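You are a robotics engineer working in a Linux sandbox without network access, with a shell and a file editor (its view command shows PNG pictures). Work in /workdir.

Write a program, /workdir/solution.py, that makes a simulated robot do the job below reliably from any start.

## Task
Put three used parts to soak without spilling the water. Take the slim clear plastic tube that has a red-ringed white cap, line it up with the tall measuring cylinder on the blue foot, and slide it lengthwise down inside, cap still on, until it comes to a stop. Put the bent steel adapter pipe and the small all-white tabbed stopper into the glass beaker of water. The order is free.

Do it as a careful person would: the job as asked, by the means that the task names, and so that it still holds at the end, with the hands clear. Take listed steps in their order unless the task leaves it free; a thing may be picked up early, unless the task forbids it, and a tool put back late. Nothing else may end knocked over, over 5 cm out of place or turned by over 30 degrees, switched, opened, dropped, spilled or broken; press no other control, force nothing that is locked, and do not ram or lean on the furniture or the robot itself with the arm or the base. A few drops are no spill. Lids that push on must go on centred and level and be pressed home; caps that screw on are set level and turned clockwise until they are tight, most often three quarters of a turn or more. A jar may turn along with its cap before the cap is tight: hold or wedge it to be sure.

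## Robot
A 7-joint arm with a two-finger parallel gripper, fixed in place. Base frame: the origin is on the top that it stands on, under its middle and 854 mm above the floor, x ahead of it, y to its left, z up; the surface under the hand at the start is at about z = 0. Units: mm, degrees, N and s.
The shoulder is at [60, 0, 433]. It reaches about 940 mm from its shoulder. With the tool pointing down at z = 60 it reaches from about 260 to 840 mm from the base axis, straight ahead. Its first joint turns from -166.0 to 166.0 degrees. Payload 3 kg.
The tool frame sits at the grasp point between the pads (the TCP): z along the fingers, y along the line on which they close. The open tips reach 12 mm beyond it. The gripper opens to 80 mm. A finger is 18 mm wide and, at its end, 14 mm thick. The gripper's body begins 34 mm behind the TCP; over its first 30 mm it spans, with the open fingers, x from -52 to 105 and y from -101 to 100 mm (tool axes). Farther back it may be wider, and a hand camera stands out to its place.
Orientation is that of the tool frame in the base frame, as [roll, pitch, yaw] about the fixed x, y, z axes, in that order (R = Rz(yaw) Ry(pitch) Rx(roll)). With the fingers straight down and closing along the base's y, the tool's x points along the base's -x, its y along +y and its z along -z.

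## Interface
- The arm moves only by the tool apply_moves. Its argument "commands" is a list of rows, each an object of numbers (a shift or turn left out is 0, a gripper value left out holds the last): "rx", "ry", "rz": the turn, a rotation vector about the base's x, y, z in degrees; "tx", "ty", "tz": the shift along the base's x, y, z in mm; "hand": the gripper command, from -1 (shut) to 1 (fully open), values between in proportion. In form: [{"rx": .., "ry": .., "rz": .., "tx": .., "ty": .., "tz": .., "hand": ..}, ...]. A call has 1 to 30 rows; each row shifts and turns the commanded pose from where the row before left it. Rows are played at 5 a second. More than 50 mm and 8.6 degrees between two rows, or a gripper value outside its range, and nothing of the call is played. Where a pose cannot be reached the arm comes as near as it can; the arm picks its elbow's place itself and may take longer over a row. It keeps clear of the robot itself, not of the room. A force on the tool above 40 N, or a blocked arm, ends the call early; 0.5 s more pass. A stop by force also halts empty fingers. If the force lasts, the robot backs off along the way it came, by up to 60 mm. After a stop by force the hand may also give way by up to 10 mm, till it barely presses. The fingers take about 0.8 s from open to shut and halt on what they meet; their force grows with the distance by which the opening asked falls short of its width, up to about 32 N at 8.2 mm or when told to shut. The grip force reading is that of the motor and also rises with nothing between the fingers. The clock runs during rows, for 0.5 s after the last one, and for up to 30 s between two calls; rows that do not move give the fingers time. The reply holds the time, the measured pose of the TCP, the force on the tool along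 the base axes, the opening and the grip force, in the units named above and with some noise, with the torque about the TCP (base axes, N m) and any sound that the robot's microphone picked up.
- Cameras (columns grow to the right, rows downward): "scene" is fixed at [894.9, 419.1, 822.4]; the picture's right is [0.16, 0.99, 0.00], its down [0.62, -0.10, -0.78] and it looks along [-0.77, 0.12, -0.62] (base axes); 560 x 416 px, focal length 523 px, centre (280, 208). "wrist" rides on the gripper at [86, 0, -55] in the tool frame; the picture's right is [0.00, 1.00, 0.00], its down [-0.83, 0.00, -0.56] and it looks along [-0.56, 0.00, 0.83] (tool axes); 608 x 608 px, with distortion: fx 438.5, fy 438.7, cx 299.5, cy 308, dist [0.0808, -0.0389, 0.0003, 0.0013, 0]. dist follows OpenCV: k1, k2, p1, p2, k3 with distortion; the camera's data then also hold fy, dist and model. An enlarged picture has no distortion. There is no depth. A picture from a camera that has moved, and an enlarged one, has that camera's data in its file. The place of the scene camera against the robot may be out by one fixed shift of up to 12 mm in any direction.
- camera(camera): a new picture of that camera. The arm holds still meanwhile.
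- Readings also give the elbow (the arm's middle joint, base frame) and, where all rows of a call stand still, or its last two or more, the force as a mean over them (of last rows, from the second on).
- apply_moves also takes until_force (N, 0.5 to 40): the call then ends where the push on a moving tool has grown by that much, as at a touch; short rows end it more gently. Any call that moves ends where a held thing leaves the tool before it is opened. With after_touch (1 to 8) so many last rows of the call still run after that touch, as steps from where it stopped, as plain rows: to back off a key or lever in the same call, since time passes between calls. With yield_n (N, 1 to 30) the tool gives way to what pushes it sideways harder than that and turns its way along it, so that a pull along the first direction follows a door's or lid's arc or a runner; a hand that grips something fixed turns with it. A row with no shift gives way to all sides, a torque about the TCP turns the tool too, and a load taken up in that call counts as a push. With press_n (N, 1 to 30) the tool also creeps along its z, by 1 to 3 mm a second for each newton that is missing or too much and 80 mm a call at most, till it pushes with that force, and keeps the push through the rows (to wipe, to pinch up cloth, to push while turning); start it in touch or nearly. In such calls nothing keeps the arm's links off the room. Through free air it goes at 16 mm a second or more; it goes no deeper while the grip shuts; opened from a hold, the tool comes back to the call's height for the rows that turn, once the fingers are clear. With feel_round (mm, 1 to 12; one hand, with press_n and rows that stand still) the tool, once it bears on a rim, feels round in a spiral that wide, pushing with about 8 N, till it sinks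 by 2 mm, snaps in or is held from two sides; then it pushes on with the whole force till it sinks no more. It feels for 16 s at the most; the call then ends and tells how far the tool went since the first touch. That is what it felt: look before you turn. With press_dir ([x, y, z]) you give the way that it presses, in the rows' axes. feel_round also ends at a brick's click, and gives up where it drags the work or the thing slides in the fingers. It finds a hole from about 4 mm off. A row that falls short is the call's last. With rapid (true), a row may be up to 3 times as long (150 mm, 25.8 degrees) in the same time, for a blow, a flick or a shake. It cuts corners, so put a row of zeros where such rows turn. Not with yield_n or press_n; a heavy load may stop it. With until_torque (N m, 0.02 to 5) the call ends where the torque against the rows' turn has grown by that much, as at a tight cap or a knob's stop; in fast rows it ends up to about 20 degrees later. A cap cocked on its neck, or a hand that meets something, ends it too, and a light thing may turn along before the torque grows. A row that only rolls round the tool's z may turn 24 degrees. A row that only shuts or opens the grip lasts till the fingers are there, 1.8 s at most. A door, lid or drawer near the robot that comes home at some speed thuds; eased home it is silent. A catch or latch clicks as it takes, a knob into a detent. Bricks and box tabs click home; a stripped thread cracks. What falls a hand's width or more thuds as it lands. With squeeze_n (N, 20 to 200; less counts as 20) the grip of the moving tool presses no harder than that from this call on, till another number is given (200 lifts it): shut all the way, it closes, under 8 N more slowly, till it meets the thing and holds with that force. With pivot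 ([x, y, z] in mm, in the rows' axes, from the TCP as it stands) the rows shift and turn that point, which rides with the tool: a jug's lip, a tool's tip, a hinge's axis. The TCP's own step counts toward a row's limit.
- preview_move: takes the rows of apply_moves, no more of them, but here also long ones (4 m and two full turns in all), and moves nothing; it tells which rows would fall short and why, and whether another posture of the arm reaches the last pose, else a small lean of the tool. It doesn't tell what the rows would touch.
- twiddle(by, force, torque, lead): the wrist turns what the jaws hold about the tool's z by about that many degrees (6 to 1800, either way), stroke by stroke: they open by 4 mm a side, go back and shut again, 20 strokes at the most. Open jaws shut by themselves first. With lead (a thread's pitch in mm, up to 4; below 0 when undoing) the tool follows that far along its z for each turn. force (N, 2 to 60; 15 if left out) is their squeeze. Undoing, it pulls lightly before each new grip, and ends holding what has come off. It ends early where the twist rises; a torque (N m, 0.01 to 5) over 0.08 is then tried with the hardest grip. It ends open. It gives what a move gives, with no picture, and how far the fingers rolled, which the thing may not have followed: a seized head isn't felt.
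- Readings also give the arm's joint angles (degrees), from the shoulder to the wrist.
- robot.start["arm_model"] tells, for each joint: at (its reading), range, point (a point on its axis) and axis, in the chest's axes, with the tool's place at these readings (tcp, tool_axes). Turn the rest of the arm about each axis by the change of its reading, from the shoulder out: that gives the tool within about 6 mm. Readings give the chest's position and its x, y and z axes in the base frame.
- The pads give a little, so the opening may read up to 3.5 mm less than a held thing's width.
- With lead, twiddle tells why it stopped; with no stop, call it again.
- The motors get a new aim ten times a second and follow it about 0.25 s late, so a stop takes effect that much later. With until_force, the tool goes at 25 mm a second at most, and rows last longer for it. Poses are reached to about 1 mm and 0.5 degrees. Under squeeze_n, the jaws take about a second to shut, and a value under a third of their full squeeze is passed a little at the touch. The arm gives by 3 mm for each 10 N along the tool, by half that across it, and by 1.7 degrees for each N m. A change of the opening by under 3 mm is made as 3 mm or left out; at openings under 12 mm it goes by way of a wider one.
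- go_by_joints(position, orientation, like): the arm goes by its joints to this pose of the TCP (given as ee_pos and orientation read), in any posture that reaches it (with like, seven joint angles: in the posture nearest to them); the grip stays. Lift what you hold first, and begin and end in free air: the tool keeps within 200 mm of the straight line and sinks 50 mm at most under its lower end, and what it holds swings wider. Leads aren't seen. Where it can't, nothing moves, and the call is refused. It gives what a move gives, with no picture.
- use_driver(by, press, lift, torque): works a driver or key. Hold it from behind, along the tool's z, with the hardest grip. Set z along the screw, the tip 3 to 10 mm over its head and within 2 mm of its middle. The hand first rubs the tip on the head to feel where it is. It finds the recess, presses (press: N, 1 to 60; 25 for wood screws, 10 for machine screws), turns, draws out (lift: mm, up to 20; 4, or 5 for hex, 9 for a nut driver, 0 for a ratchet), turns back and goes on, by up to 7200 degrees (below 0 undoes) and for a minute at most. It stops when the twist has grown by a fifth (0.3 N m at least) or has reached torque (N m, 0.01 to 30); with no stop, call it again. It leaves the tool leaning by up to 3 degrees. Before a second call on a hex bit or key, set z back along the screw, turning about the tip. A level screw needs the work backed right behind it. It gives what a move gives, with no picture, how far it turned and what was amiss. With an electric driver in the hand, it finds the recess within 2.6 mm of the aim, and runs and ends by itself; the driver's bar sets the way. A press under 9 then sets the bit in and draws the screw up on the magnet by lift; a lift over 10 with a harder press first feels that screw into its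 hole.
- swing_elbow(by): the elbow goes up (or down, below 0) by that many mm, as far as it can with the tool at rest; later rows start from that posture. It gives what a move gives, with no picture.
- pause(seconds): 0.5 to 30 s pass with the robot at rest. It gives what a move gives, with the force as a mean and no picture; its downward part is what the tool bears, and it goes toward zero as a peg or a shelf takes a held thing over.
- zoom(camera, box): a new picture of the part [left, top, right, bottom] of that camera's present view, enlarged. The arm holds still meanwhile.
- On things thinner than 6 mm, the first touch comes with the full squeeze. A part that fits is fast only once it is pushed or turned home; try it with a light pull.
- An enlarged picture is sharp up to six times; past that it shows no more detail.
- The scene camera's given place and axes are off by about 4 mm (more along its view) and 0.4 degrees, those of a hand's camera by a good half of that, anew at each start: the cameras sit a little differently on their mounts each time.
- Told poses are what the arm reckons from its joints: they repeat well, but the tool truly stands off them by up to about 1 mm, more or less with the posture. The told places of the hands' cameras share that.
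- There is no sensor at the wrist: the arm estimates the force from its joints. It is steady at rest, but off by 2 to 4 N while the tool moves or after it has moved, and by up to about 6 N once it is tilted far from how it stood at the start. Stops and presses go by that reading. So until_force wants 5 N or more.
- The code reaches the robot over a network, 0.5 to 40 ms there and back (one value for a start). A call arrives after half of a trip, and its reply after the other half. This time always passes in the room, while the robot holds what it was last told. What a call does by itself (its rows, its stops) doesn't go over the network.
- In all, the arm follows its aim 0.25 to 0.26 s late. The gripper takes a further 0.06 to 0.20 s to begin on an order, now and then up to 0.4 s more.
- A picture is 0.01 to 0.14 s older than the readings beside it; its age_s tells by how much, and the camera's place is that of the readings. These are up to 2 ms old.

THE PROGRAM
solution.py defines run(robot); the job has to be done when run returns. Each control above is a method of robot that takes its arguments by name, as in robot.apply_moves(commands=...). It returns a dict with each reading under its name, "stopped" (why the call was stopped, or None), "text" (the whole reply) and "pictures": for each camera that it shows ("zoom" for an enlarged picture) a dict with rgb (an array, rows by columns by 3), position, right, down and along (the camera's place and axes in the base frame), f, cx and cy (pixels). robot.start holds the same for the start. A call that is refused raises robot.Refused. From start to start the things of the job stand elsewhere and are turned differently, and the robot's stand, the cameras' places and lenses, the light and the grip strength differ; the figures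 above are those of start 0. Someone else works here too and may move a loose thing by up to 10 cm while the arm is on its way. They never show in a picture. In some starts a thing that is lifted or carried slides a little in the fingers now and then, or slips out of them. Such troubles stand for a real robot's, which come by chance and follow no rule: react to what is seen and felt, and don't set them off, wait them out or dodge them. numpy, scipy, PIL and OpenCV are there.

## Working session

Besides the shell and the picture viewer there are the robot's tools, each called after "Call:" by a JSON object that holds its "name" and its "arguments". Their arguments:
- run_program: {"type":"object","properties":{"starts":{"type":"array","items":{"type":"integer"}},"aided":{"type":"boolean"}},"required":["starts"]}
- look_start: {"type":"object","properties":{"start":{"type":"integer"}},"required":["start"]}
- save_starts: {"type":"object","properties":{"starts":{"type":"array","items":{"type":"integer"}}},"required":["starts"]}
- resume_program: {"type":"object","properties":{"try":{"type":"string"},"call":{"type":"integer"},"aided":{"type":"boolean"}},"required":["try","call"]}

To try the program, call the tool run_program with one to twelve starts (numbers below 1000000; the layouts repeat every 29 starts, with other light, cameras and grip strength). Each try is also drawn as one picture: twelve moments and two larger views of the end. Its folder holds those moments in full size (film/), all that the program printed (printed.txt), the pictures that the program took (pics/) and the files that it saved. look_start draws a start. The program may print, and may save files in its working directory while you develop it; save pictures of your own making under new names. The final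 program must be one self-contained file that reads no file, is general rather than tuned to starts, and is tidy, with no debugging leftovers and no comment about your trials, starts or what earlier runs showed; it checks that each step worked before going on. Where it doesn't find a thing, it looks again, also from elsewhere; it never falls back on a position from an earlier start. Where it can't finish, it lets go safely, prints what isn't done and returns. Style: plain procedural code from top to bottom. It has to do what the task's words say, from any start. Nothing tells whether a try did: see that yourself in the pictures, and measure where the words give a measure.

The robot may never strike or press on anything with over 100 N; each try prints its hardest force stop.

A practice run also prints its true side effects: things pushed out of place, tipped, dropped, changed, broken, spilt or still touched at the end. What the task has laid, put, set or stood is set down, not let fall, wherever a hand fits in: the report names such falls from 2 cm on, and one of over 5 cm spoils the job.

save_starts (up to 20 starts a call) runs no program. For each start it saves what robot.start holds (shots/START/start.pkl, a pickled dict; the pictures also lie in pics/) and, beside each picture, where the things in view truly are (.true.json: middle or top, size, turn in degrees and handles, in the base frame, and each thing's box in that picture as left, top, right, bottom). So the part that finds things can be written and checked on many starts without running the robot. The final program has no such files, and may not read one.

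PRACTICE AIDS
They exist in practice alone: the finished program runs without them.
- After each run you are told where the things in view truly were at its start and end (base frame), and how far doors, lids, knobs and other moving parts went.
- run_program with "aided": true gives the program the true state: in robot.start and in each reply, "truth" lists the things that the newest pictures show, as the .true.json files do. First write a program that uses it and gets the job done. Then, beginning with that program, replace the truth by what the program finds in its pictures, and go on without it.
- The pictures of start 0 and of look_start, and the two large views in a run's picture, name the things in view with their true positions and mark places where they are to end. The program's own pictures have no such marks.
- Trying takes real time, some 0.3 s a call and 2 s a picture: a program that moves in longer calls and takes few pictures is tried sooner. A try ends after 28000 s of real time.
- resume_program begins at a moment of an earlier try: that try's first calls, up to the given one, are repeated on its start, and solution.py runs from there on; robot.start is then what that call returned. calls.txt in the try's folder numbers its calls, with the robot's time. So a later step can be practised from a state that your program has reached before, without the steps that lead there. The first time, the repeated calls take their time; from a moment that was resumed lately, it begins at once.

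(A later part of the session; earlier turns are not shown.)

Call:
{"name": "run_program", "arguments": {"starts": [112,28,13,35], "aided": true}}

```text
start 112: the program crashed; ended at 0 s after 1 calls; force stops 0; side effects: none; picture: runs/013_start112/film.png
truly, at the start (base frame, mm): plastic reservoir tube middle [366.0, 497.0, 9.0], turned -135.0 degrees; measuring cylinder middle [368.0, 832.0, 121.0], turned 16.0 degrees; white tabbed stopper middle [337.0, 689.0, 6.0], turned -134.0 degrees; lab beaker middle [179.0, 481.0, 44.0], turned -125.0 degrees; bent steel adapter middle [68.0, 359.0, 5.0], turned -135.0 degrees; front carton flap middle [591.0, 455.0, 314.0], turned to 104.0 degrees (shut 0.0, open 180.0); back carton flap middle [639.0, 408.0, 314.0], turned to 104.0 degrees (shut 0.0, open 180.0)
truly, at the end (base frame, mm): plastic reservoir tube middle [366.0, 497.0, 9.0], turned -135.0 degrees; measuring cylinder middle [368.0, 832.0, 121.0], turned 16.0 degrees; white tabbed stopper middle [337.0, 689.0, 6.0], turned -134.0 degrees; lab beaker middle [179.0, 481.0, 44.0], turned -125.0 degrees; bent steel adapter middle [68.0, 359.0, 5.0], turned -135.0 degrees; front carton flap middle [591.0, 455.0, 314.0], turned to 104.0 degrees (shut 0.0, open 180.0); back carton flap middle [639.0, 408.0, 314.0], turned to 104.0 degrees (shut 0.0, open 180.0)
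truly, parts that move: front carton flap turns from 0 (shut) to 180 (open) degrees: 104 at the start, 104 to 104 on the way, 104 at the end; back carton flap turns from 0 (shut) to 180 (open) degrees: 104 at the start, 104 to 104 on the way, 104 at the end
Traceback (most recent call last):
  File "solution.py", line 1280, in run
    survey()
    ~~~~~~^^
  File "solution.py", line 750, in survey
    for picture in sweep(*SWEEPS[0]):
                   ~~~~~^^^^^^^^^^^^
  File "solution.py", line 498, in sweep
    plan = first_in_reach(rank(options, state["reading"]["width"], None))
  File "solution.py", line 1349, in first_in_reach
    if p: note('plan',len(p['poses']),'cost',round(p['cost']),'gap',round(p['gap']),'end',p['poses'][-1][0].round(),'z',p['poses'][-1][1][:,2].round(2),'h',round(p['route'][1][0][2]))
          ~~~~^^^^^^^^^^^^^^^^^^^^^^^^^^^^^^^^^^^^^^^^^^^^^^^^^^^^^^^^^^^^^^^^^^^^^^^^^^^^^^^^^^^^^^^^^^^^^^^^^^^^^^^^^^^^^^^^^^^^^^^^^^^^^^^^^^^^^^^^^^^^^^^^^^^^^^^^^^^^^^^^^^^^^^^^^
  File "solution.py", line 1298, in note
    with open('notes.txt','a') as f: print(round(state['reading']['t']),*a,file=f)
                                     ~~~~~^^^^^^^^^^^^^^^^^^^^^^^^^^^^^^^^^^^^^^^^
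TypeError: print() got an unexpected keyword argument 'file'

start 28: the program crashed; ended at 0 s after 1 calls; force stops 0; side effects: none; picture: runs/013_start28/film.png
truly, at the start (base frame, mm): plastic reservoir tube middle [366.0, 497.0, 9.0], turned -135.0 degrees; measuring cylinder middle [251.0, 788.0, 121.0], turned -81.0 degrees; white tabbed stopper middle [8.0, 518.0, 6.0], turned 88.0 degrees; lab beaker middle [143.0, 557.0, 44.0], turned -31.0 degrees; bent steel adapter middle [68.0, 359.0, 5.0], turned -135.0 degrees
truly, at the end (base frame, mm): plastic reservoir tube middle [366.0, 497.0, 9.0], turned -135.0 degrees; measuring cylinder middle [251.0, 788.0, 121.0], turned -81.0 degrees; white tabbed stopper middle [8.0, 518.0, 6.0], turned 88.0 degrees; lab beaker middle [143.0, 557.0, 44.0], turned -31.0 degrees; bent steel adapter middle [68.0, 359.0, 5.0], turned -135.0 degrees
Traceback (most recent call last):
  File "solution.py", line 1280, in run
    survey()
    ~~~~~~^^
  File "solution.py", line 750, in survey
    for picture in sweep(*SWEEPS[0]):
                   ~~~~~^^^^^^^^^^^^
  File "solution.py", line 498, in sweep
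    plan = first_in_reach(rank(options, state["reading"]["width"], None))
  File "solution.py", line 1349, in first_in_reach
    if p: note('plan',len(p['poses']),'cost',round(p['cost']),'gap',round(p['gap']),'end',p['poses'][-1][0].round(),'z',p['poses'][-1][1][:,2].round(2),'h',round(p['route'][1][0][2]))
          ~~~~^^^^^^^^^^^^^^^^^^^^^^^^^^^^^^^^^^^^^^^^^^^^^^^^^^^^^^^^^^^^^^^^^^^^^^^^^^^^^^^^^^^^^^^^^^^^^^^^^^^^^^^^^^^^^^^^^^^^^^^^^^^^^^^^^^^^^^^^^^^^^^^^^^^^^^^^^^^^^^^^^^^^^^^^^
  File "solution.py", line 1298, in note
    with open('notes.txt','a') as f: print(round(state['reading']['t']),*a,file=f)
                                     ~~~~~^^^^^^^^^^^^^^^^^^^^^^^^^^^^^^^^^^^^^^^^
TypeError: print() got an unexpected keyword argument 'file'

start 13: the program crashed; ended at 0 s after 1 calls; force stops 0; side effects: none; picture: runs/013_start13/film.png
truly, at the start (base frame, mm): plastic reservoir tube middle [610.0, 142.0, 9.0], turned 180.0 degrees; measuring cylinder middle [734.0, 224.0, 121.0], turned 162.0 degrees; white tabbed stopper middle [433.0, 325.0, 6.0], turned 91.0 degrees; lab beaker middle [307.0, 454.0, 44.0], turned -91.0 degrees; bent steel adapter middle [302.0, 255.0, 5.0], turned 180.0 degrees
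truly, at the end (base frame, mm): plastic reservoir tube middle [610.0, 142.0, 9.0], turned 180.0 degrees; measuring cylinder middle [734.0, 224.0, 121.0], turned 162.0 degrees; white tabbed stopper middle [433.0, 325.0, 6.0], turned 91.0 degrees; lab beaker middle [307.0, 454.0, 44.0], turned -91.0 degrees; bent steel adapter middle [302.0, 255.0, 5.0], turned 180.0 degrees
Traceback (most recent call last):
  File "solution.py", line 1280, in run
    survey()
    ~~~~~~^^
  File "solution.py", line 750, in survey
    for picture in sweep(*SWEEPS[0]):
                   ~~~~~^^^^^^^^^^^^
  File "solution.py", line 498, in sweep
    plan = first_in_reach(rank(options, state["reading"]["width"], None))
  File "solution.py", line 1349, in first_in_reach
    if p: note('plan',len(p['poses']),'cost',round(p['cost']),'gap',round(p['gap']),'end',p['poses'][-1][0].round(),'z',p['poses'][-1][1][:,2].round(2),'h',round(p['route'][1][0][2]))
          ~~~~^^^^^^^^^^^^^^^^^^^^^^^^^^^^^^^^^^^^^^^^^^^^^^^^^^^^^^^^^^^^^^^^^^^^^^^^^^^^^^^^^^^^^^^^^^^^^^^^^^^^^^^^^^^^^^^^^^^^^^^^^^^^^^^^^^^^^^^^^^^^^^^^^^^^^^^^^^^^^^^^^^^^^^^^^
  File "solution.py", line 1298, in note
    with open('notes.txt','a') as f: print(round(state['reading']['t']),*a,file=f)
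                                     ~~~~~^^^^^^^^^^^^^^^^^^^^^^^^^^^^^^^^^^^^^^^^
TypeError: print() got an unexpected keyword argument 'file'

start 35: the program crashed; ended at 0 s after 1 calls; force stops 0; side effects: none; picture: runs/013_start35/film.png
truly, at the start (base frame, mm): plastic reservoir tube middle [366.0, 497.0, 9.0], turned -135.0 degrees; measuring cylinder middle [252.0, 596.0, 121.0], turned 42.0 degrees; white tabbed stopper middle [345.0, 791.0, 6.0], turned 64.0 degrees; lab beaker middle [113.0, 511.0, 44.0], turned 164.0 degrees; bent steel adapter middle [68.0, 359.0, 5.0], turned -135.0 degrees; back carton flap middle [639.0, 408.0, 314.0], turned to 104.0 degrees (shut 0.0, open 180.0); front carton flap middle [591.0, 455.0, 314.0], turned to 104.0 degrees (shut 0.0, open 180.0)
truly, at the end (base frame, mm): plastic reservoir tube middle [366.0, 497.0, 9.0], turned -135.0 degrees; measuring cylinder middle [252.0, 596.0, 121.0], turned 42.0 degrees; white tabbed stopper middle [345.0, 791.0, 6.0], turned 64.0 degrees; lab beaker middle [113.0, 511.0, 44.0], turned 164.0 degrees; bent steel adapter middle [68.0, 359.0, 5.0], turned -135.0 degrees; back carton flap middle [639.0, 408.0, 314.0], turned to 104.0 degrees (shut 0.0, open 180.0); front carton flap middle [591.0, 455.0, 314.0], turned to 104.0 degrees (shut 0.0, open 180.0)
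truly, parts that move: back carton flap turns from 0 (shut) to 180 (open) degrees: 104 at the start, 104 to 104 on the way, 104 at the end; front carton flap turns from 0 (shut) to 180 (open) degrees: 104 at the start, 104 to 104 on the way, 104 at the end
Traceback (most recent call last):
  File "solution.py", line 1280, in run
    survey()
    ~~~~~~^^
  File "solution.py", line 750, in survey
    for picture in sweep(*SWEEPS[0]):
                   ~~~~~^^^^^^^^^^^^
  File "solution.py", line 498, in sweep
    plan = first_in_reach(rank(options, state["reading"]["width"], None))
  File "solution.py", line 1349, in first_in_reach
    if p: note('plan',len(p['poses']),'cost',round(p['cost']),'gap',round(p['gap']),'end',p['poses'][-1][0].round(),'z',p['poses'][-1][1][:,2].round(2),'h',round(p['route'][1][0][2]))
          ~~~~^^^^^^^^^^^^^^^^^^^^^^^^^^^^^^^^^^^^^^^^^^^^^^^^^^^^^^^^^^^^^^^^^^^^^^^^^^^^^^^^^^^^^^^^^^^^^^^^^^^^^^^^^^^^^^^^^^^^^^^^^^^^^^^^^^^^^^^^^^^^^^^^^^^^^^^^^^^^^^^^^^^^^^^^^
  File "solution.py", line 1298, in note
    with open('notes.txt','a') as f: print(round(state['reading']['t']),*a,file=f)
                                     ~~~~~^^^^^^^^^^^^^^^^^^^^^^^^^^^^^^^^^^^^^^^^
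TypeError: print() got an unexpected keyword argument 'file'
```

```bash
cd /workdir; ls; ls src dev; cat dev/spy.py; cat build.sh
```

```text
build.sh
dev
old
pics
runs
shots
solution.py
src
start0
tab.py
dev:
base.py
data.py
e_coarse.py
e_fine.py
e_held.py
e_misc.py
e_tall.py
ex1.py
ex2.py
ex3.py
ex4.py
kin.py
mock.py
mockall.sh
mont.py
spy.py
stub.py
stub2.py
t1.py
t2.py
t3.py
t4.py
t5.py
t6.py
t7.py
t8.py
t9.py
tagged.py
ut.py
v.py
x1.py

src:
a_head.py
b_arm.py
c_cam.py
d_cal.py
d_find.py
d_held.py
d_match.py
e_job.py


import pickle, time
TRUTH={}; KEEP=[]; REL=[None]
LONG={'plastic reservoir tube':'tube','measuring cylinder':'cylinder','white tabbed stopper':'stopper','lab beaker':'beaker','bent steel adapter':'adapter','red-ringed cap':'cap'}
def note(*a):
    with open('notes.txt','a') as f: print(round(state['reading']['t']),*a,file=f)
_print=print
def print(*a):
    note('>>',*a)
    if ' is in the ' not in str(a[0]): _print(round(state['reading']['t']),*a)
_call=call
def call(control,**a):
    r=_call(control,**a)
    for t in r.get('truth',[]):
        n=LONG.get(t['name'])
        if not n: continue
        o=TRUTH.get(n); h=state['held'] and state['held']['name']
        if o and n!=h and n!='cap' and not(n in('stopper','adapter') and 20<o['centre'][2] and t['centre'][2]>20):
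            d=np.linalg.norm(np.array(o['centre'])-t['centre'])
            if d>2.5: (print if d>15 and o['centre'][2]<30 or n in RIMS else note)('MOVED',n,o['centre'],o['yaw'],'->',t['centre'],t['yaw'],t['tilt'],control,'tool',state['reading']['ee_pos'])
        if n==h and 'ee_pos' in r:
            p,R=tool_pose(); rel=R.T@(np.array(t['centre'])-p)
            if REL[0] is not None and REL[0][0] is state['held'] and np.linalg.norm(rel-REL[0][1])>2: print('SLID',n,REL[0][1].round(),rel.round(),'z',r['ee_pos'][2],'w',r['width'])
            REL[0]=(state['held'],rel)
        TRUTH[n]=t
    if r.get('stopped'): (note if 'as much as was asked' in r['stopped'] or r['stopped']=='touch' else print)('stop',r['ee_pos'],r['ft_force'],r['width'],r['stopped'][:60])
    if control=='preview_move' and 'short' in r['text']: note('preview',r['text'][:150])
    return r
def true_thing(n):
    t=TRUTH.get(n)
    if not t: return None
    c=np.array(t['centre']); A=turn(UP,t['yaw']-180)
    if n in RIMS or n=='stopper': return {'at':at_height(c,LEVELS[n]),'axes':np.eye(3)}
    if n=='tube': return {'at':c+A@[0,65,0],'axes':frame(UP,A@[0,-1.,0])}
    return {'at':at_height(c+A@[17.4,-3.5,0],3),'axes':frame(UP,A@[0,1.,0])}
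def show(n,th):
    tr=true_thing(n); return f"{n} {th['score']:.2f} "+(str((th['at']-tr['at'])[:2].round(1)) if tr else '?')
_refine=refine
def refine(n,p,r):
    f=_refine(n,p,r); note('fit',show(n,f),'rough',round(r.get('score',0),2),'cam z',round(p['position'][2])); return f
_chart=chart
def chart(pairs):
    _chart(pairs); note('chart',[show(n,th) for n,th in state['things'].items()],len(state['posts']),state['mount'].round(2))
_track=track
def track(n,held,looks,p):
    th,s=_track(n,held,looks,p); x=''
    if n=='tube' and 'cap' in TRUTH:
        P,R=p['tool']; c=np.array(TRUTH['tube']['centre']); k=np.array(TRUTH['cap']['centre']); ax=R.T@unit(c-k); ring=R.T@(c-P)-65*ax
        x=[(h['at']+105*h['axes'][:,0]-ring-105*ax).round(1) for h in (th,state['held'])]
    note('track',n,round(s,2),'slide',round(apart(n,th,state['held']),1),x); return th,s
_share=share_inside
def share_inside(n,z):
    s=_share(n,z); note('share',n,round(s,3),TRUTH[n]['centre']); return s
_fir=first_in_reach
def first_in_reach(plans):
    p=_fir(plans)
    if p: note('plan',len(p['poses']),'cost',round(p['cost']),'gap',round(p['gap']),'end',p['poses'][-1][0].round(),'z',p['poses'][-1][1][:,2].round(2),'h',round(p['route'][1][0][2]))
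    else: note('plan none')
    return p
cd /workdir; cat src/a_head.py src/b_arm.py src/c_cam.py src/d_cal.py src/d_match.py src/d_find.py src/d_held.py src/e_job.py "$@" > solution.py
```

```bash
cd /workdir; cat src/a_head* src/b_arm* src/c_cam* src/d_cal*
```

```text
"""Hang the capped tube in the measuring cylinder; put the stopper and the adapter into the beaker.

Lengths are in mm and angles in degrees, in the base frame. A pose is (position, rotation matrix).
A thing is a dict: "at" is its reference point and "axes" is its rotation matrix.
"""
from itertools import combinations, islice, product

import cv2
import numpy as np
from scipy import fft
from scipy.optimize import least_squares
from scipy.spatial import ConvexHull, cKDTree
from scipy.spatial.transform import Rotation

UP = np.array([0.0, 0.0, 1.0])
SHOULDER = np.array([60.0, 0.0, 0.0])
BENCH = -4.0
TRAVEL = 400.0                      # height of the TCP at which the hand clears the glassware
LOW = 170.0                         # height of the TCP at which a small part is carried where there is room
MARGIN = 5.0                        # the least room that a plan leaves round the hand and the arm
ATTEMPTS = 5                        # at a part, before the next one has its turn
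OPENING = 44.0                      # of the fingers on their way to a grasp

WORKSPACE = (np.array([340.0, 350.0, 0.0]), 580)        # the middle and the radius of all that is searched
# Ways to look over the bench: the bearings of the stops, the camera's height and how far out it aims.
SWEEPS = [((5, 28, 51, 74, 97), 650, 600), ((15, 35, 55, 75, 95, 115), 560, 520)]

NAMES = ("cylinder", "beaker", "stopper", "adapter", "tube")
VESSELS = {"stopper": "beaker", "adapter": "beaker", "tube": "cylinder"}
# The reference points: the middle of a vessel's rim, of the stopper's disc, of the tube's red ring
# (x runs to the tip) and of the adapter's bend (x runs to the plain end, BEND to the flange).
LEVELS = {"cylinder": 245.0, "beaker": 90.0, "stopper": 8.0, "tube": 9.0, "adapter": 3.0, "foot": 0.0}
RIMS = {"cylinder": 14.2, "beaker": 34.3}
WIDTHS = {"cylinder": (24, 34), "stopper": (7, 24), "tube": (13, 21), "adapter": (8, 15)}
SPANS = {"cylinder": 22, "beaker": 42, "stopper": 35, "tube": 105, "adapter": 70, "foot": 50}      # of their patterns
TURNS = {"tube": list(product(range(0, 360, 4), [1])), "adapter": list(product(range(0, 360, 8), [1, -1]))}
ROUGH = {"cylinder": 0.3, "beaker": 0.15, "stopper": 0.25, "tube": 0.15, "adapter": 0.2}     # scores from afar
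SURE = {"cylinder": 0.5, "beaker": 0.5, "stopper": 0.15, "tube": 0.4, "adapter": 0.2}       # and from close by
SHOWS = {"stopper": 0.05, "adapter": 0.04, "tube": 0.003}       # the least share of its vessel's mouth
# What is watched of a long part in hand: two corners, the height over its middle, and the cell.
FACES = {"tube": ((24, -7), (86, 7), 8.0, 0.25), "adapter": ((-44, -9), (48, 44), 0.0, 0.5)}
SLIDES = {"tube": 3.0, "adapter": 9.0}          # the least slide in the fingers that can be told
BARREL, TABS, TIP = 9.0, 14.0, 117.0            # the tube's radius; how far its tabs and tip lie
PIPE, LEG = 6.4, 48.0                           # the adapter's radius and the length of its legs
BEND = np.array([-np.sqrt(0.5), np.sqrt(0.5), 0.0])
# Each thing as balls (x, y, z, radius) round its reference point.
SHAPES = {
    "cylinder": np.array([(14.2 * np.cos(a), 14.2 * np.sin(a), -z, 1.5)
                          for z in range(0, 240, 15) for a in np.radians(range(0, 360, 45))]
                         + [(26 * np.cos(a), 26 * np.sin(a), -247, 9) for a in np.radians(range(0, 360, 30))]
                         + [(0, 0, -255, 17)]),
    "beaker": np.array([(34.3 * np.cos(a), 34.3 * np.sin(a), -z, 1.5)
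                        for z in range(0, 90, 20) for a in np.radians(range(0, 360, 20 if z else 10))]),
    "stopper": np.array([(0, 0, 0, 12.0)]),
    "tube": np.array([(x, 0, 0, BARREL) for x in range(0, 100, 8)] + [(TIP - 3, 0, 0, 3)]),
    "adapter": np.array([(s, 0, 0, PIPE) for s in range(42, -1, -6)]
                        + [(*(s * BEND), PIPE) for s in range(6, 40, 6)] + [(*(44 * BEND), 10.5)]),
}
# The hand without its fingers, as boxes (low corner, high corner) in the tool frame.
HAND = [((-22, -103, -112), (22, 103, -34)), ((-45, -45, -170), (45, 45, -100)),
        ((-30, -104, -160), (30, 104, -100)), ((-54, -17, -85), (0, 17, -45)),
        ((74, -15, -86), (112, 15, -48)), ((0, -8, -105), (80, 8, -68))]

state = {"things": {}, "posts": np.zeros((0, 4)), "held": None, "mount": np.zeros(6), "done": set(), "home": None}


class Setback(Exception):
    """A step did not work out and has to be begun anew."""


class Lost(Setback):
    """A thing was searched for everywhere and not found."""


# ---------------------------------------------------------------- geometry

def unit(v):
    return np.asarray(v, float) / np.linalg.norm(v)


def heading(angle):
    return np.array([np.cos(np.radians(angle)), np.sin(np.radians(angle)), 0.0])


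def bearing(point):
    """The direction in which a point lies from the shoulder."""
    return np.degrees(np.arctan2(point[1], point[0] - SHOULDER[0]))


def turn(axis, angle):
    return Rotation.from_rotvec(unit(axis) * angle, degrees=True).as_matrix()


def frame(z, x):
    """The rotation matrix with this z axis and with its x axis as near to x as can be."""
    z = unit(z)
    x = unit(x - z * (x @ z))
    return np.column_stack([x, np.cross(z, x), z])


def turn_between(R0, R1):
    return Rotation.from_matrix(R1 @ R0.T).as_rotvec(degrees=True)


def at_height(point, z):
    return np.array([point[0], point[1], z])


def balls_of(name, thing):
    """A thing as rows of x, y, z and radius."""
    shape = SHAPES[name]
    return np.column_stack([thing["at"] + shape[:, :3] @ thing["axes"].T, shape[:, 3]])


def middle_of(name, thing):
    return thing["at"] if name in RIMS else balls_of(name, thing)[:, :3].mean(0)


def apart(name, one, other):
    """How far any bit of a thing moves between two of its places."""
    return np.linalg.norm(balls_of(name, one) - balls_of(name, other), axis=1).max()


def gap_between(balls, others):
    return (np.linalg.norm(balls[:, None, :3] - others[:, :3], axis=2) - balls[:, 3:] - others[:, 3]).min()


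# ---------------------------------------------------------------- the arm and what is in its way

def learn_arm(start):
    model = start["arm_model"]
    chest = np.array(start["chest axes"])
    state["arm"] = {"at": np.array(model["at"]), "range": np.array(model["range"]).T,
                    "point": np.array(model["point"]) @ chest + start["chest position"],
                    "axis": np.array([unit(a @ chest) for a in np.array(model["axis"])]),
                    "tool": tool_pose()}


def forward(joints):
    """For rows of joint angles: the tool's positions and rotations, the joints' points and axes."""
    arm = state["arm"]
    R = np.tile(np.eye(3), (len(joints), 1, 1))
    shift = np.zeros((len(joints), 3))
    points, axes = [], []
    for j in range(7):
        points.append(R @ arm["point"][j] + shift)
        axes.append(R @ arm["axis"][j])
        change = (joints[:, j, None] - arm["at"][j]) * arm["axis"][j]
        R = R @ Rotation.from_rotvec(change, degrees=True).as_matrix()
        shift = points[-1] - R @ arm["point"][j]
    return R @ arm["tool"][0] + shift, R @ arm["tool"][1], np.stack(points, 1), np.stack(axes, 1)


def solve_joints(joints, positions, rotations):
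    """Follow to nearby poses with the least joint motion, as the arm does; also give the miss."""
    low, high = state["arm"]["range"]
    for _ in range(12):
        p, R, points, axes = forward(joints)
        twist = Rotation.from_matrix(rotations @ R.transpose(0, 2, 1)).as_rotvec()
        error = np.column_stack([(positions - p) / 300, twist])
        miss = 300 * np.linalg.norm(error, axis=1)
        if miss.max() < 0.3:
            break
        jacobian = np.concatenate([np.cross(axes, p[:, None] - points) / 300, axes], 2)
        for _ in range(2):
            normal = jacobian.transpose(0, 2, 1) @ jacobian + 1e-4 * np.eye(6)
            step = np.degrees(jacobian @ np.linalg.solve(normal, error[..., None]))[..., 0]
            jacobian[((joints <= low) & (step < 0)) | ((joints >= high) & (step > 0))] = 0
        step /= np.maximum(1, np.abs(step).max(1, keepdims=True) / 10)
        joints = np.clip(joints + step, low, high)
    return joints, miss


def obstacles(*left_out):
    """All that stands about, as balls."""
    balls = [state["posts"],
             [(x, 200, 85, 20) for x in range(-180, 140, 25)],          # edges of the robot's plate
             [(135, y, 85, 20) for y in range(-115, 210, 25)],
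             [(-160, 170, z, 26) for z in range(100, 1000, 30)]]        # the robot's post
    for name, thing in state["things"].items():
        if name not in left_out:
            balls.append(balls_of(name, thing))
    return np.vstack(balls)


def hand_gap(positions, rotations, opening, balls):
    """The least room, for each pose, between the hand with its load and the balls or the bench."""
    half = opening / 2
    fingers = [((-x, -half - y, z0), (x, half + y, z1)) for x, y, z0, z1 in
               ((9, 15, -6, 12), (10, 19.5, -12, -6), (11, 23, -18, -12), (11, 26.5, -34, -18))]
    near = cKDTree(positions).query(balls[:, :3])[0] < 280
    gap = np.full(len(positions), 60.0)
    local = (balls[near, :3] - positions[:, None]) @ rotations
    for low, high in HAND + fingers:
        outside = np.maximum(np.maximum(low - local, local - high), 0)
        gap = np.minimum(gap, (np.linalg.norm(outside, axis=2) - balls[near, 3]).min(1, initial=60))
    for low, high in HAND:
        lowest = positions[:, 2] + np.minimum(rotations[:, 2] * low, rotations[:, 2] * high).sum(1)
        gap = np.minimum(gap, 4 * (lowest - BENCH - 8))
    if state["held"]:
        for ball in balls_of(state["held"]["name"], state["held"]):
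            apart = np.linalg.norm(local - ball[:3], axis=2) - ball[3] - balls[near, 3]
            gap = np.minimum(gap, apart.min(1, initial=60))
    return gap


def arm_gap(joints, opening, balls):
    """The least room that the hand, the wrist and the forearm have in any of these postures."""
    p, R, points, axes = forward(joints)
    elbow, wrist, side = points[:, 3], points[:, 5], axes[:, 5]
    links = [(p - 185 * R[:, :, 2], 50), (p - 215 * R[:, :, 2], 52), (wrist - 15 * side, 56)]
    links += [(wrist + share * (elbow - wrist) + offset * side, radius) for share, offset, radius in
              ((0, 75, 56), (0.15, 75, 50), (0.3, 65, 48), (0.45, 35, 62), (0.65, 0, 62), (1, 0, 75))]
    gap = hand_gap(p, R, opening, balls).min()
    for centre, radius in links:
        apart = np.linalg.norm(centre[:, None] - balls[:, :3], axis=2) - balls[:, 3] - radius
        gap = min(gap, apart.min(), centre[:, 2].min() - radius - 40)
    return gap


def routes_to(pose, height):
    """Up, across and down to a pose: directly, and by way of the wrist's middle position."""
    p0, R0 = tool_pose()
    p1, R1 = pose
    first, last = at_height(p0, max(p0[2], height)), at_height(p1, max(p1[2], height))
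    middle = (first + last) / 2
    halfway = Rotation.from_rotvec(turn_between(R0, R1) / 2, degrees=True).as_matrix() @ R0
    outward = heading(bearing(middle))
    return [[(first, R0), (middle, R), (last, R1), pose]
            for R in (halfway, frame(0.3 * outward - UP, -outward))]


def follow(routes):
    """The joint angles along each route after its first lift, and whether the arm can keep to it."""
    joints = np.tile(state["reading"]["joint angles"], (len(routes), 1))
    alive = np.ones(len(routes), bool)
    p0, R0 = (np.array([part] * len(routes)) for part in tool_pose())
    track = []
    for number, leg in enumerate(zip(*routes)):
        p1, R1 = (np.array(part) for part in zip(*leg))
        twist = Rotation.from_matrix(R1 @ R0.transpose(0, 2, 1)).as_rotvec(degrees=True)
        length = max(np.linalg.norm(p1 - p0, axis=1).max() / 35, np.linalg.norm(twist, axis=1).max() / 10)
        for share in np.linspace(0, 1, int(length) + 2)[1:]:
            if alive.any():
                R = Rotation.from_rotvec(share * twist, degrees=True).as_matrix() @ R0
                joints[alive], miss = solve_joints(joints[alive], (p0 + share * (p1 - p0))[alive], R[alive])
                alive[alive] = miss < 1.0
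            if number or share == 1:
                track.append(joints.copy())
        p0, R0 = p1, R1
    return np.stack(track, 1), alive


def tightness(gap):
    return max(0, 30 - gap) + 3 * max(0, 12 - gap)


def rank(options, opening, target=None, heights=(TRAVEL,)):
    """Yield, best first, those options whose "poses" the arm can go through in turn, each with a "route"
    that leads to them. The hand may come close to the target; all else is given some room."""
    if not options:
        return
    balls = obstacles(target)
    vessel = balls_of(target, state["things"][target]) if state["held"] and target else None
    room = np.min([hand_gap(*map(np.array, zip(*poses)), opening, balls)
                   for poses in zip(*(option["poses"] for option in options))], axis=0)
    order = np.argsort([option["cost"] + tightness(gap) for option, gap in zip(options, room)])
    order = [i for i in order if room[i] > MARGIN][:480]
    low, high = state["arm"]["range"]
    for begin in range(0, len(order), 40):
        plans = [dict(options[i], number=i, route=route, cost=options[i]["cost"] + (height - heights[0]) / 15)
                 for i in order[begin:begin + 40] for height in heights
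                 for route in routes_to(options[i]["poses"][0], height)]
        tracks, alive = follow([plan["route"] + plan["poses"][1:] for plan in plans])
        for plan, track in zip(plans, tracks):
            spare = np.minimum(track - low, high - track)[len(track) // 4:].min()
            plan["cost"] += (np.abs(np.diff(track, axis=0)).sum() / 60 + 1.5 * max(0, 15 - spare)
                             + max(0, np.abs(track[:, 2]).max() - 45) / 2)
        clear = {}
        for i in sorted(np.flatnonzero(alive), key=lambda i: plans[i]["cost"]):
            plan, track = plans[i], tracks[i]
            if plan["number"] in clear and clear[plan["number"]]["cost"] < plan["cost"] + tightness(room[plan["number"]]):
                continue
            gap = arm_gap(track, opening, balls)
            if gap < MARGIN and gap < arm_gap(track[:1], opening, balls) - 0.5:
                continue
            if vessel is None or arm_gap(track, opening, vessel) > 0:
                plan.update(cost=plan["cost"] + tightness(gap), gap=gap)
                clear[plan["number"]] = min(plan, clear.get(plan["number"], plan), key=lambda plan: plan["cost"])
        yield from sorted(clear.values(), key=lambda plan: plan["cost"])


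# ---------------------------------------------------------------- moving

def call(control, **arguments):
    try:
        reply = getattr(state["robot"], control)(**arguments)
    except state["robot"].Refused as refusal:
        raise Setback(f"{control} was refused: {refusal}")
    if "ee_pos" in reply:
        state["reading"] = reply
    return reply


def tool_pose():
    reading = state["reading"]
    return (np.array(reading["ee_pos"], float),
            Rotation.from_euler("xyz", reading["orientation"], degrees=True).as_matrix())


def row_between(pose0, pose1, parts=1):
    change = np.concatenate([pose1[0] - pose0[0], turn_between(pose0[1], pose1[1])]) / parts
    return dict(zip(("tx", "ty", "tz", "rx", "ry", "rz"), change.tolist()))


def slide_to(pose, step, **options):
    """Go straight to a pose by so many mm a row. True if something stopped the move."""
    now = tool_pose()
    length = max(np.linalg.norm(pose[0] - now[0]), 5.5 * np.linalg.norm(turn_between(now[1], pose[1])))
    count = int(length / step) + 1
    for done in range(0, count, 30):
        rows = [row_between(now, pose, count)] * min(30, count - done)
        if call("apply_moves", commands=rows, **options)["stopped"]:
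            return True
    return False


def note_release():
    """The hand is empty now: note where the thing left it, and give its name."""
    p, R = tool_pose()
    held, state["held"] = state["held"], None
    name = held["name"]
    state["things"][name] = {"at": at_height(p + R @ held["at"], LEVELS[name]), "axes": held["lay"]}
    return name


def check_load():
    if state["held"] and state["reading"]["width"] < 4:
        raise Setback(f"the {note_release()} slipped out of the fingers")


def move_to(pose, step=40):
    """A move through free air, which must end at its pose with the load still in hand."""
    stopped = slide_to(pose, min(step, 28) if state["held"] else step)
    if stopped and state["held"]:
        call("pause", seconds=1)
    check_load()
    if stopped or np.linalg.norm(tool_pose()[0] - pose[0]) > 6:
        raise Setback(f"a move fell short ({state['reading']['stopped']})")


def settle_at(pose):
    move_to(pose, 10)
    if np.linalg.norm(tool_pose()[0] - pose[0]) > 0.7:
        move_to(pose, 1)


def first_in_reach(plans):
    """The best plan that the arm's own preview agrees with, or None."""
    for plan in islice(plans, 12):
        poses = [tool_pose()] + plan["route"] + plan["poses"][1:]
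        rows = [row_between(a, b) for a, b in zip(poses, poses[1:])]
        if "fall short" not in call("preview_move", commands=rows)["text"]:
            return plan
    return None


def travel(plan):
    for pose in plan["route"]:
        now = tool_pose()
        if np.linalg.norm(pose[0] - now[0]) > 2 or np.linalg.norm(turn_between(now[1], pose[1])) > 1:
            move_to(pose)


def set_opening(width):
    call("apply_moves", commands=[{"hand": width / 40 - 1}] * 2)


def raise_elbow():
    if abs(state["reading"]["joint angles"][2]) > 30:
        call("swing_elbow", by=150)


def rise(height=TRAVEL):
    """Lift the hand straight up and bring the elbow back to the top."""
    p, R = tool_pose()
    if p[2] < height - 5:
        slide_to((at_height(p, height), R), 30)
    raise_elbow()


# ---------------------------------------------------------------- pictures

def camera_axes(picture):
    return np.column_stack([picture["right"], picture["down"], picture["along"]])


def learn_camera(start):
    p, R = tool_pose()
    picture = start["pictures"]["wrist"]
    state["camera"] = R.T @ (picture["position"] - p), R.T @ camera_axes(picture)


def camera_pose(picture, mount=None):
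    """Where the wrist camera truly was, given how it sits on its mount (a shift and a turn)."""
    mount = state["mount"] if mount is None else mount
    axes = camera_axes(picture)
    return (picture["position"] + axes @ mount[:3],
            axes @ Rotation.from_rotvec(mount[3:], degrees=True).as_matrix())


def take_picture():
    """A picture from the wrist at rest, freed of its distortion."""
    call("pause", seconds=0.5)
    check_load()
    picture = dict(call("camera", camera="wrist")["pictures"]["wrist"], tool=tool_pose(), width=state["reading"]["width"])
    if "dist" in picture:
        f, cx, cy = picture["f"], picture["cx"], picture["cy"]
        lens = np.array([[f, 0, cx], [0, picture.get("fy", f), cy], [0, 0, 1]])
        ideal = np.array([[f, 0, cx], [0, f, cy], [0, 0, 1]])
        size = picture["rgb"].shape[1::-1]
        maps = cv2.initUndistortRectifyMap(lens, np.array(picture["dist"], float), None, ideal, size, cv2.CV_32FC1)
        picture["rgb"] = cv2.remap(picture["rgb"], *maps, cv2.INTER_CUBIC, borderMode=cv2.BORDER_REPLICATE)
    return picture


def project(picture, points):
    """The pixels at which points of the base frame show."""
    position, axes = camera_pose(picture)
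    local = (points - position) @ axes
    return picture["f"] * local[..., :2] / np.maximum(local[..., 2:], 1) + (picture["cx"], picture["cy"])


def rays_of(picture, pixels, mount=None):
    """The camera's place and its lines of sight through these pixels."""
    position, axes = camera_pose(picture, mount)
    local = np.column_stack([(pixels - (picture["cx"], picture["cy"])) / picture["f"], np.ones(len(pixels))])
    return position, local @ axes.T / np.linalg.norm(local, axis=1, keepdims=True)


def open_view(picture):
    """A mask of the pixels that show the room, not the fingers or the border."""
    mask = np.zeros(picture["rgb"].shape[:2], np.uint8)
    mask[14:-14, 14:-14] = 255
    half = picture["width"] / 2
    p, R = picture["tool"]
    for side in (-1, 1):
        corners = np.array(list(product((-13, 13), (side * (half - 4), side * (half + 28)), (-45, 15))))
        cv2.fillConvexPoly(mask, cv2.convexHull(project(picture, p + corners @ R.T).astype(np.int32)), 0)
    return mask


def enlarge(picture, point, reach):
    """A new, enlarged picture of all within reach of a point."""
    size = np.array(picture["rgb"].shape[1::-1])
    half = min(reach * picture["f"] / np.linalg.norm(point - picture["position"]), size.min() / 2)
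    centre = np.clip(project(picture, point), half, size - half)
    reply = call("zoom", camera="wrist", box=[*(centre - half).tolist(), *(centre + half).tolist()])
    return dict(reply["pictures"]["zoom"], tool=picture["tool"], width=picture["width"])


def viewpoint(point, height, lean, side, spin, aside=0):
    """The tool's pose for a look at a point: the line of sight leans towards the heading side,
    the picture's lower edge lies towards the heading spin, and the point is aside of its middle."""
    sight = unit(np.tan(np.radians(lean)) * heading(side) - UP)
    axes = frame(sight, heading(spin + 90))
    axes = turn(axes[:, 1], aside) @ axes
    R = axes @ state["camera"][1].T
    return point + sight * (height - point[2]) / sight[2] - R @ state["camera"][0], R


def go_and_look(point, heights):
    """A picture of a point from above, or None. A part in hand stays low, over the bench and out of the way."""
    held, outward, asides = state["held"], bearing(point), [0]
    if held:
        asides = [aside for aside in (-19, 19) if aside * middle_of(held["name"], held)[1] > -60]
    options = []
    for height, lean, spin, aside in product(heights, (0, 12, 24, 36), range(-135, 136, 45), asides):
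        pose = viewpoint(point, height, lean, outward, outward + spin, aside)
        options.append({"cost": lean / 2 + height / 8 + (off_bench(pose[0]) / 4 if held else 0), "poses": [pose]})
    ways = ((LOW,) if held else ()) + (TRAVEL - 60, TRAVEL + 20, TRAVEL + 100)
    plan = first_in_reach(rank(options, state["reading"]["width"], None, ways))
    if not plan:
        return None
    travel(plan)
    raise_elbow()
    return take_picture()


def sweep(bearings, height, reach):
    """Go round the robot with the hand turned this way and that, and yield a picture at each stop."""
    here = bearing(tool_pose()[0])
    for i, side in enumerate(sorted(bearings, reverse=bool(here > np.mean(bearings)))):
        point = SHOULDER + reach * heading(side)
        options = [{"cost": abs(spin - 60 * (-1) ** i) / 2 + abs(lean - 12),
                    "poses": [viewpoint(point, height, lean, side, side + spin)]}
                   for spin, lean in product(range(-90, 91, 30), (12, 22))]
        plan = first_in_reach(rank(options, state["reading"]["width"], None))
        if plan:
            travel(plan)
            raise_elbow()
            yield take_picture()


# ---------------------------------------------------------------- marks that show in two pictures

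def marks_in(picture):
    """The pixels and the descriptions of a picture's marks."""
    sift = cv2.SIFT_create(contrastThreshold=0.012, enable_precise_upscale=True)
    keys, codes = sift.detectAndCompute(cv2.cvtColor(picture["rgb"], cv2.COLOR_RGB2GRAY), open_view(picture))
    return np.array([key.pt for key in keys]).reshape(-1, 2), codes if keys else np.zeros((0, 128), np.float32)


def pair_up(marks, others):
    """The places, in each of two lists, of the marks that are in both."""
    found = cv2.BFMatcher().knnMatch(marks[1], others[1], 2) if min(len(marks[0]), len(others[0])) > 2 else []
    matches = [best for best, second in found if best.distance < 0.75 * second.distance]
    return marks[0][[m.queryIdx for m in matches]], others[0][[m.trainIdx for m in matches]]


def robust_fit(misses_of, guess, usual, spreads):
    """The values, of about their usual size, that leave the least misses; stray misses count for little."""
    for spread in spreads:
        def misfit(values):
            misses = misses_of(values) / spread
            return np.concatenate([np.sign(misses) * np.sqrt(np.log1p(misses ** 2)), values / usual])
        guess = least_squares(misfit, guess, x_scale=usual).x
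    return guess


def crossings(pairs, mount):
    """Where the two lines of sight of each mark meet, and by how many pixels they miss each other."""
    points, misses = [], []
    for first, pixels, second, others in pairs:
        (p, u), (q, v) = rays_of(first, pixels, mount), rays_of(second, others, mount)
        normal = np.cross(u, v)
        square = (normal ** 2).sum(1) + 1e-12
        far = (np.cross(q - p, v) * normal).sum(1) / square
        points.append(p + far[:, None] * u)
        misses.append(normal @ (q - p) / np.sqrt(square) * first["f"] / np.maximum(far, 100))
    return np.vstack(points), np.concatenate(misses)


def calibrate(pictures):
    """Find how the camera sits on its mount, and give the places of the marks that told it."""
    pairs = []
    for (first, marks), (second, other_marks) in combinations(zip(pictures, map(marks_in, pictures)), 2):
        pixels, others = pair_up(marks, other_marks)
        points, misses = crossings([(first, pixels, second, others)], np.zeros(6))
        good = (np.abs(misses) < 10) & (points[:, 2] > -1000) & (points[:, 2] < 400)
        if good.sum() > 5:
            pairs.append((first, pixels[good], second, others[good]))
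    if not pairs:
        return np.zeros((0, 3))
    state["mount"] = robust_fit(lambda mount: crossings(pairs, mount)[1], np.zeros(6),
                                np.array([1.5, 1.5, 2.0, 0.2, 0.2, 0.2]), (3.0, 1.0, 0.4))
    points, misses = crossings(pairs, state["mount"])
    return points[np.abs(misses) < 0.7]
```

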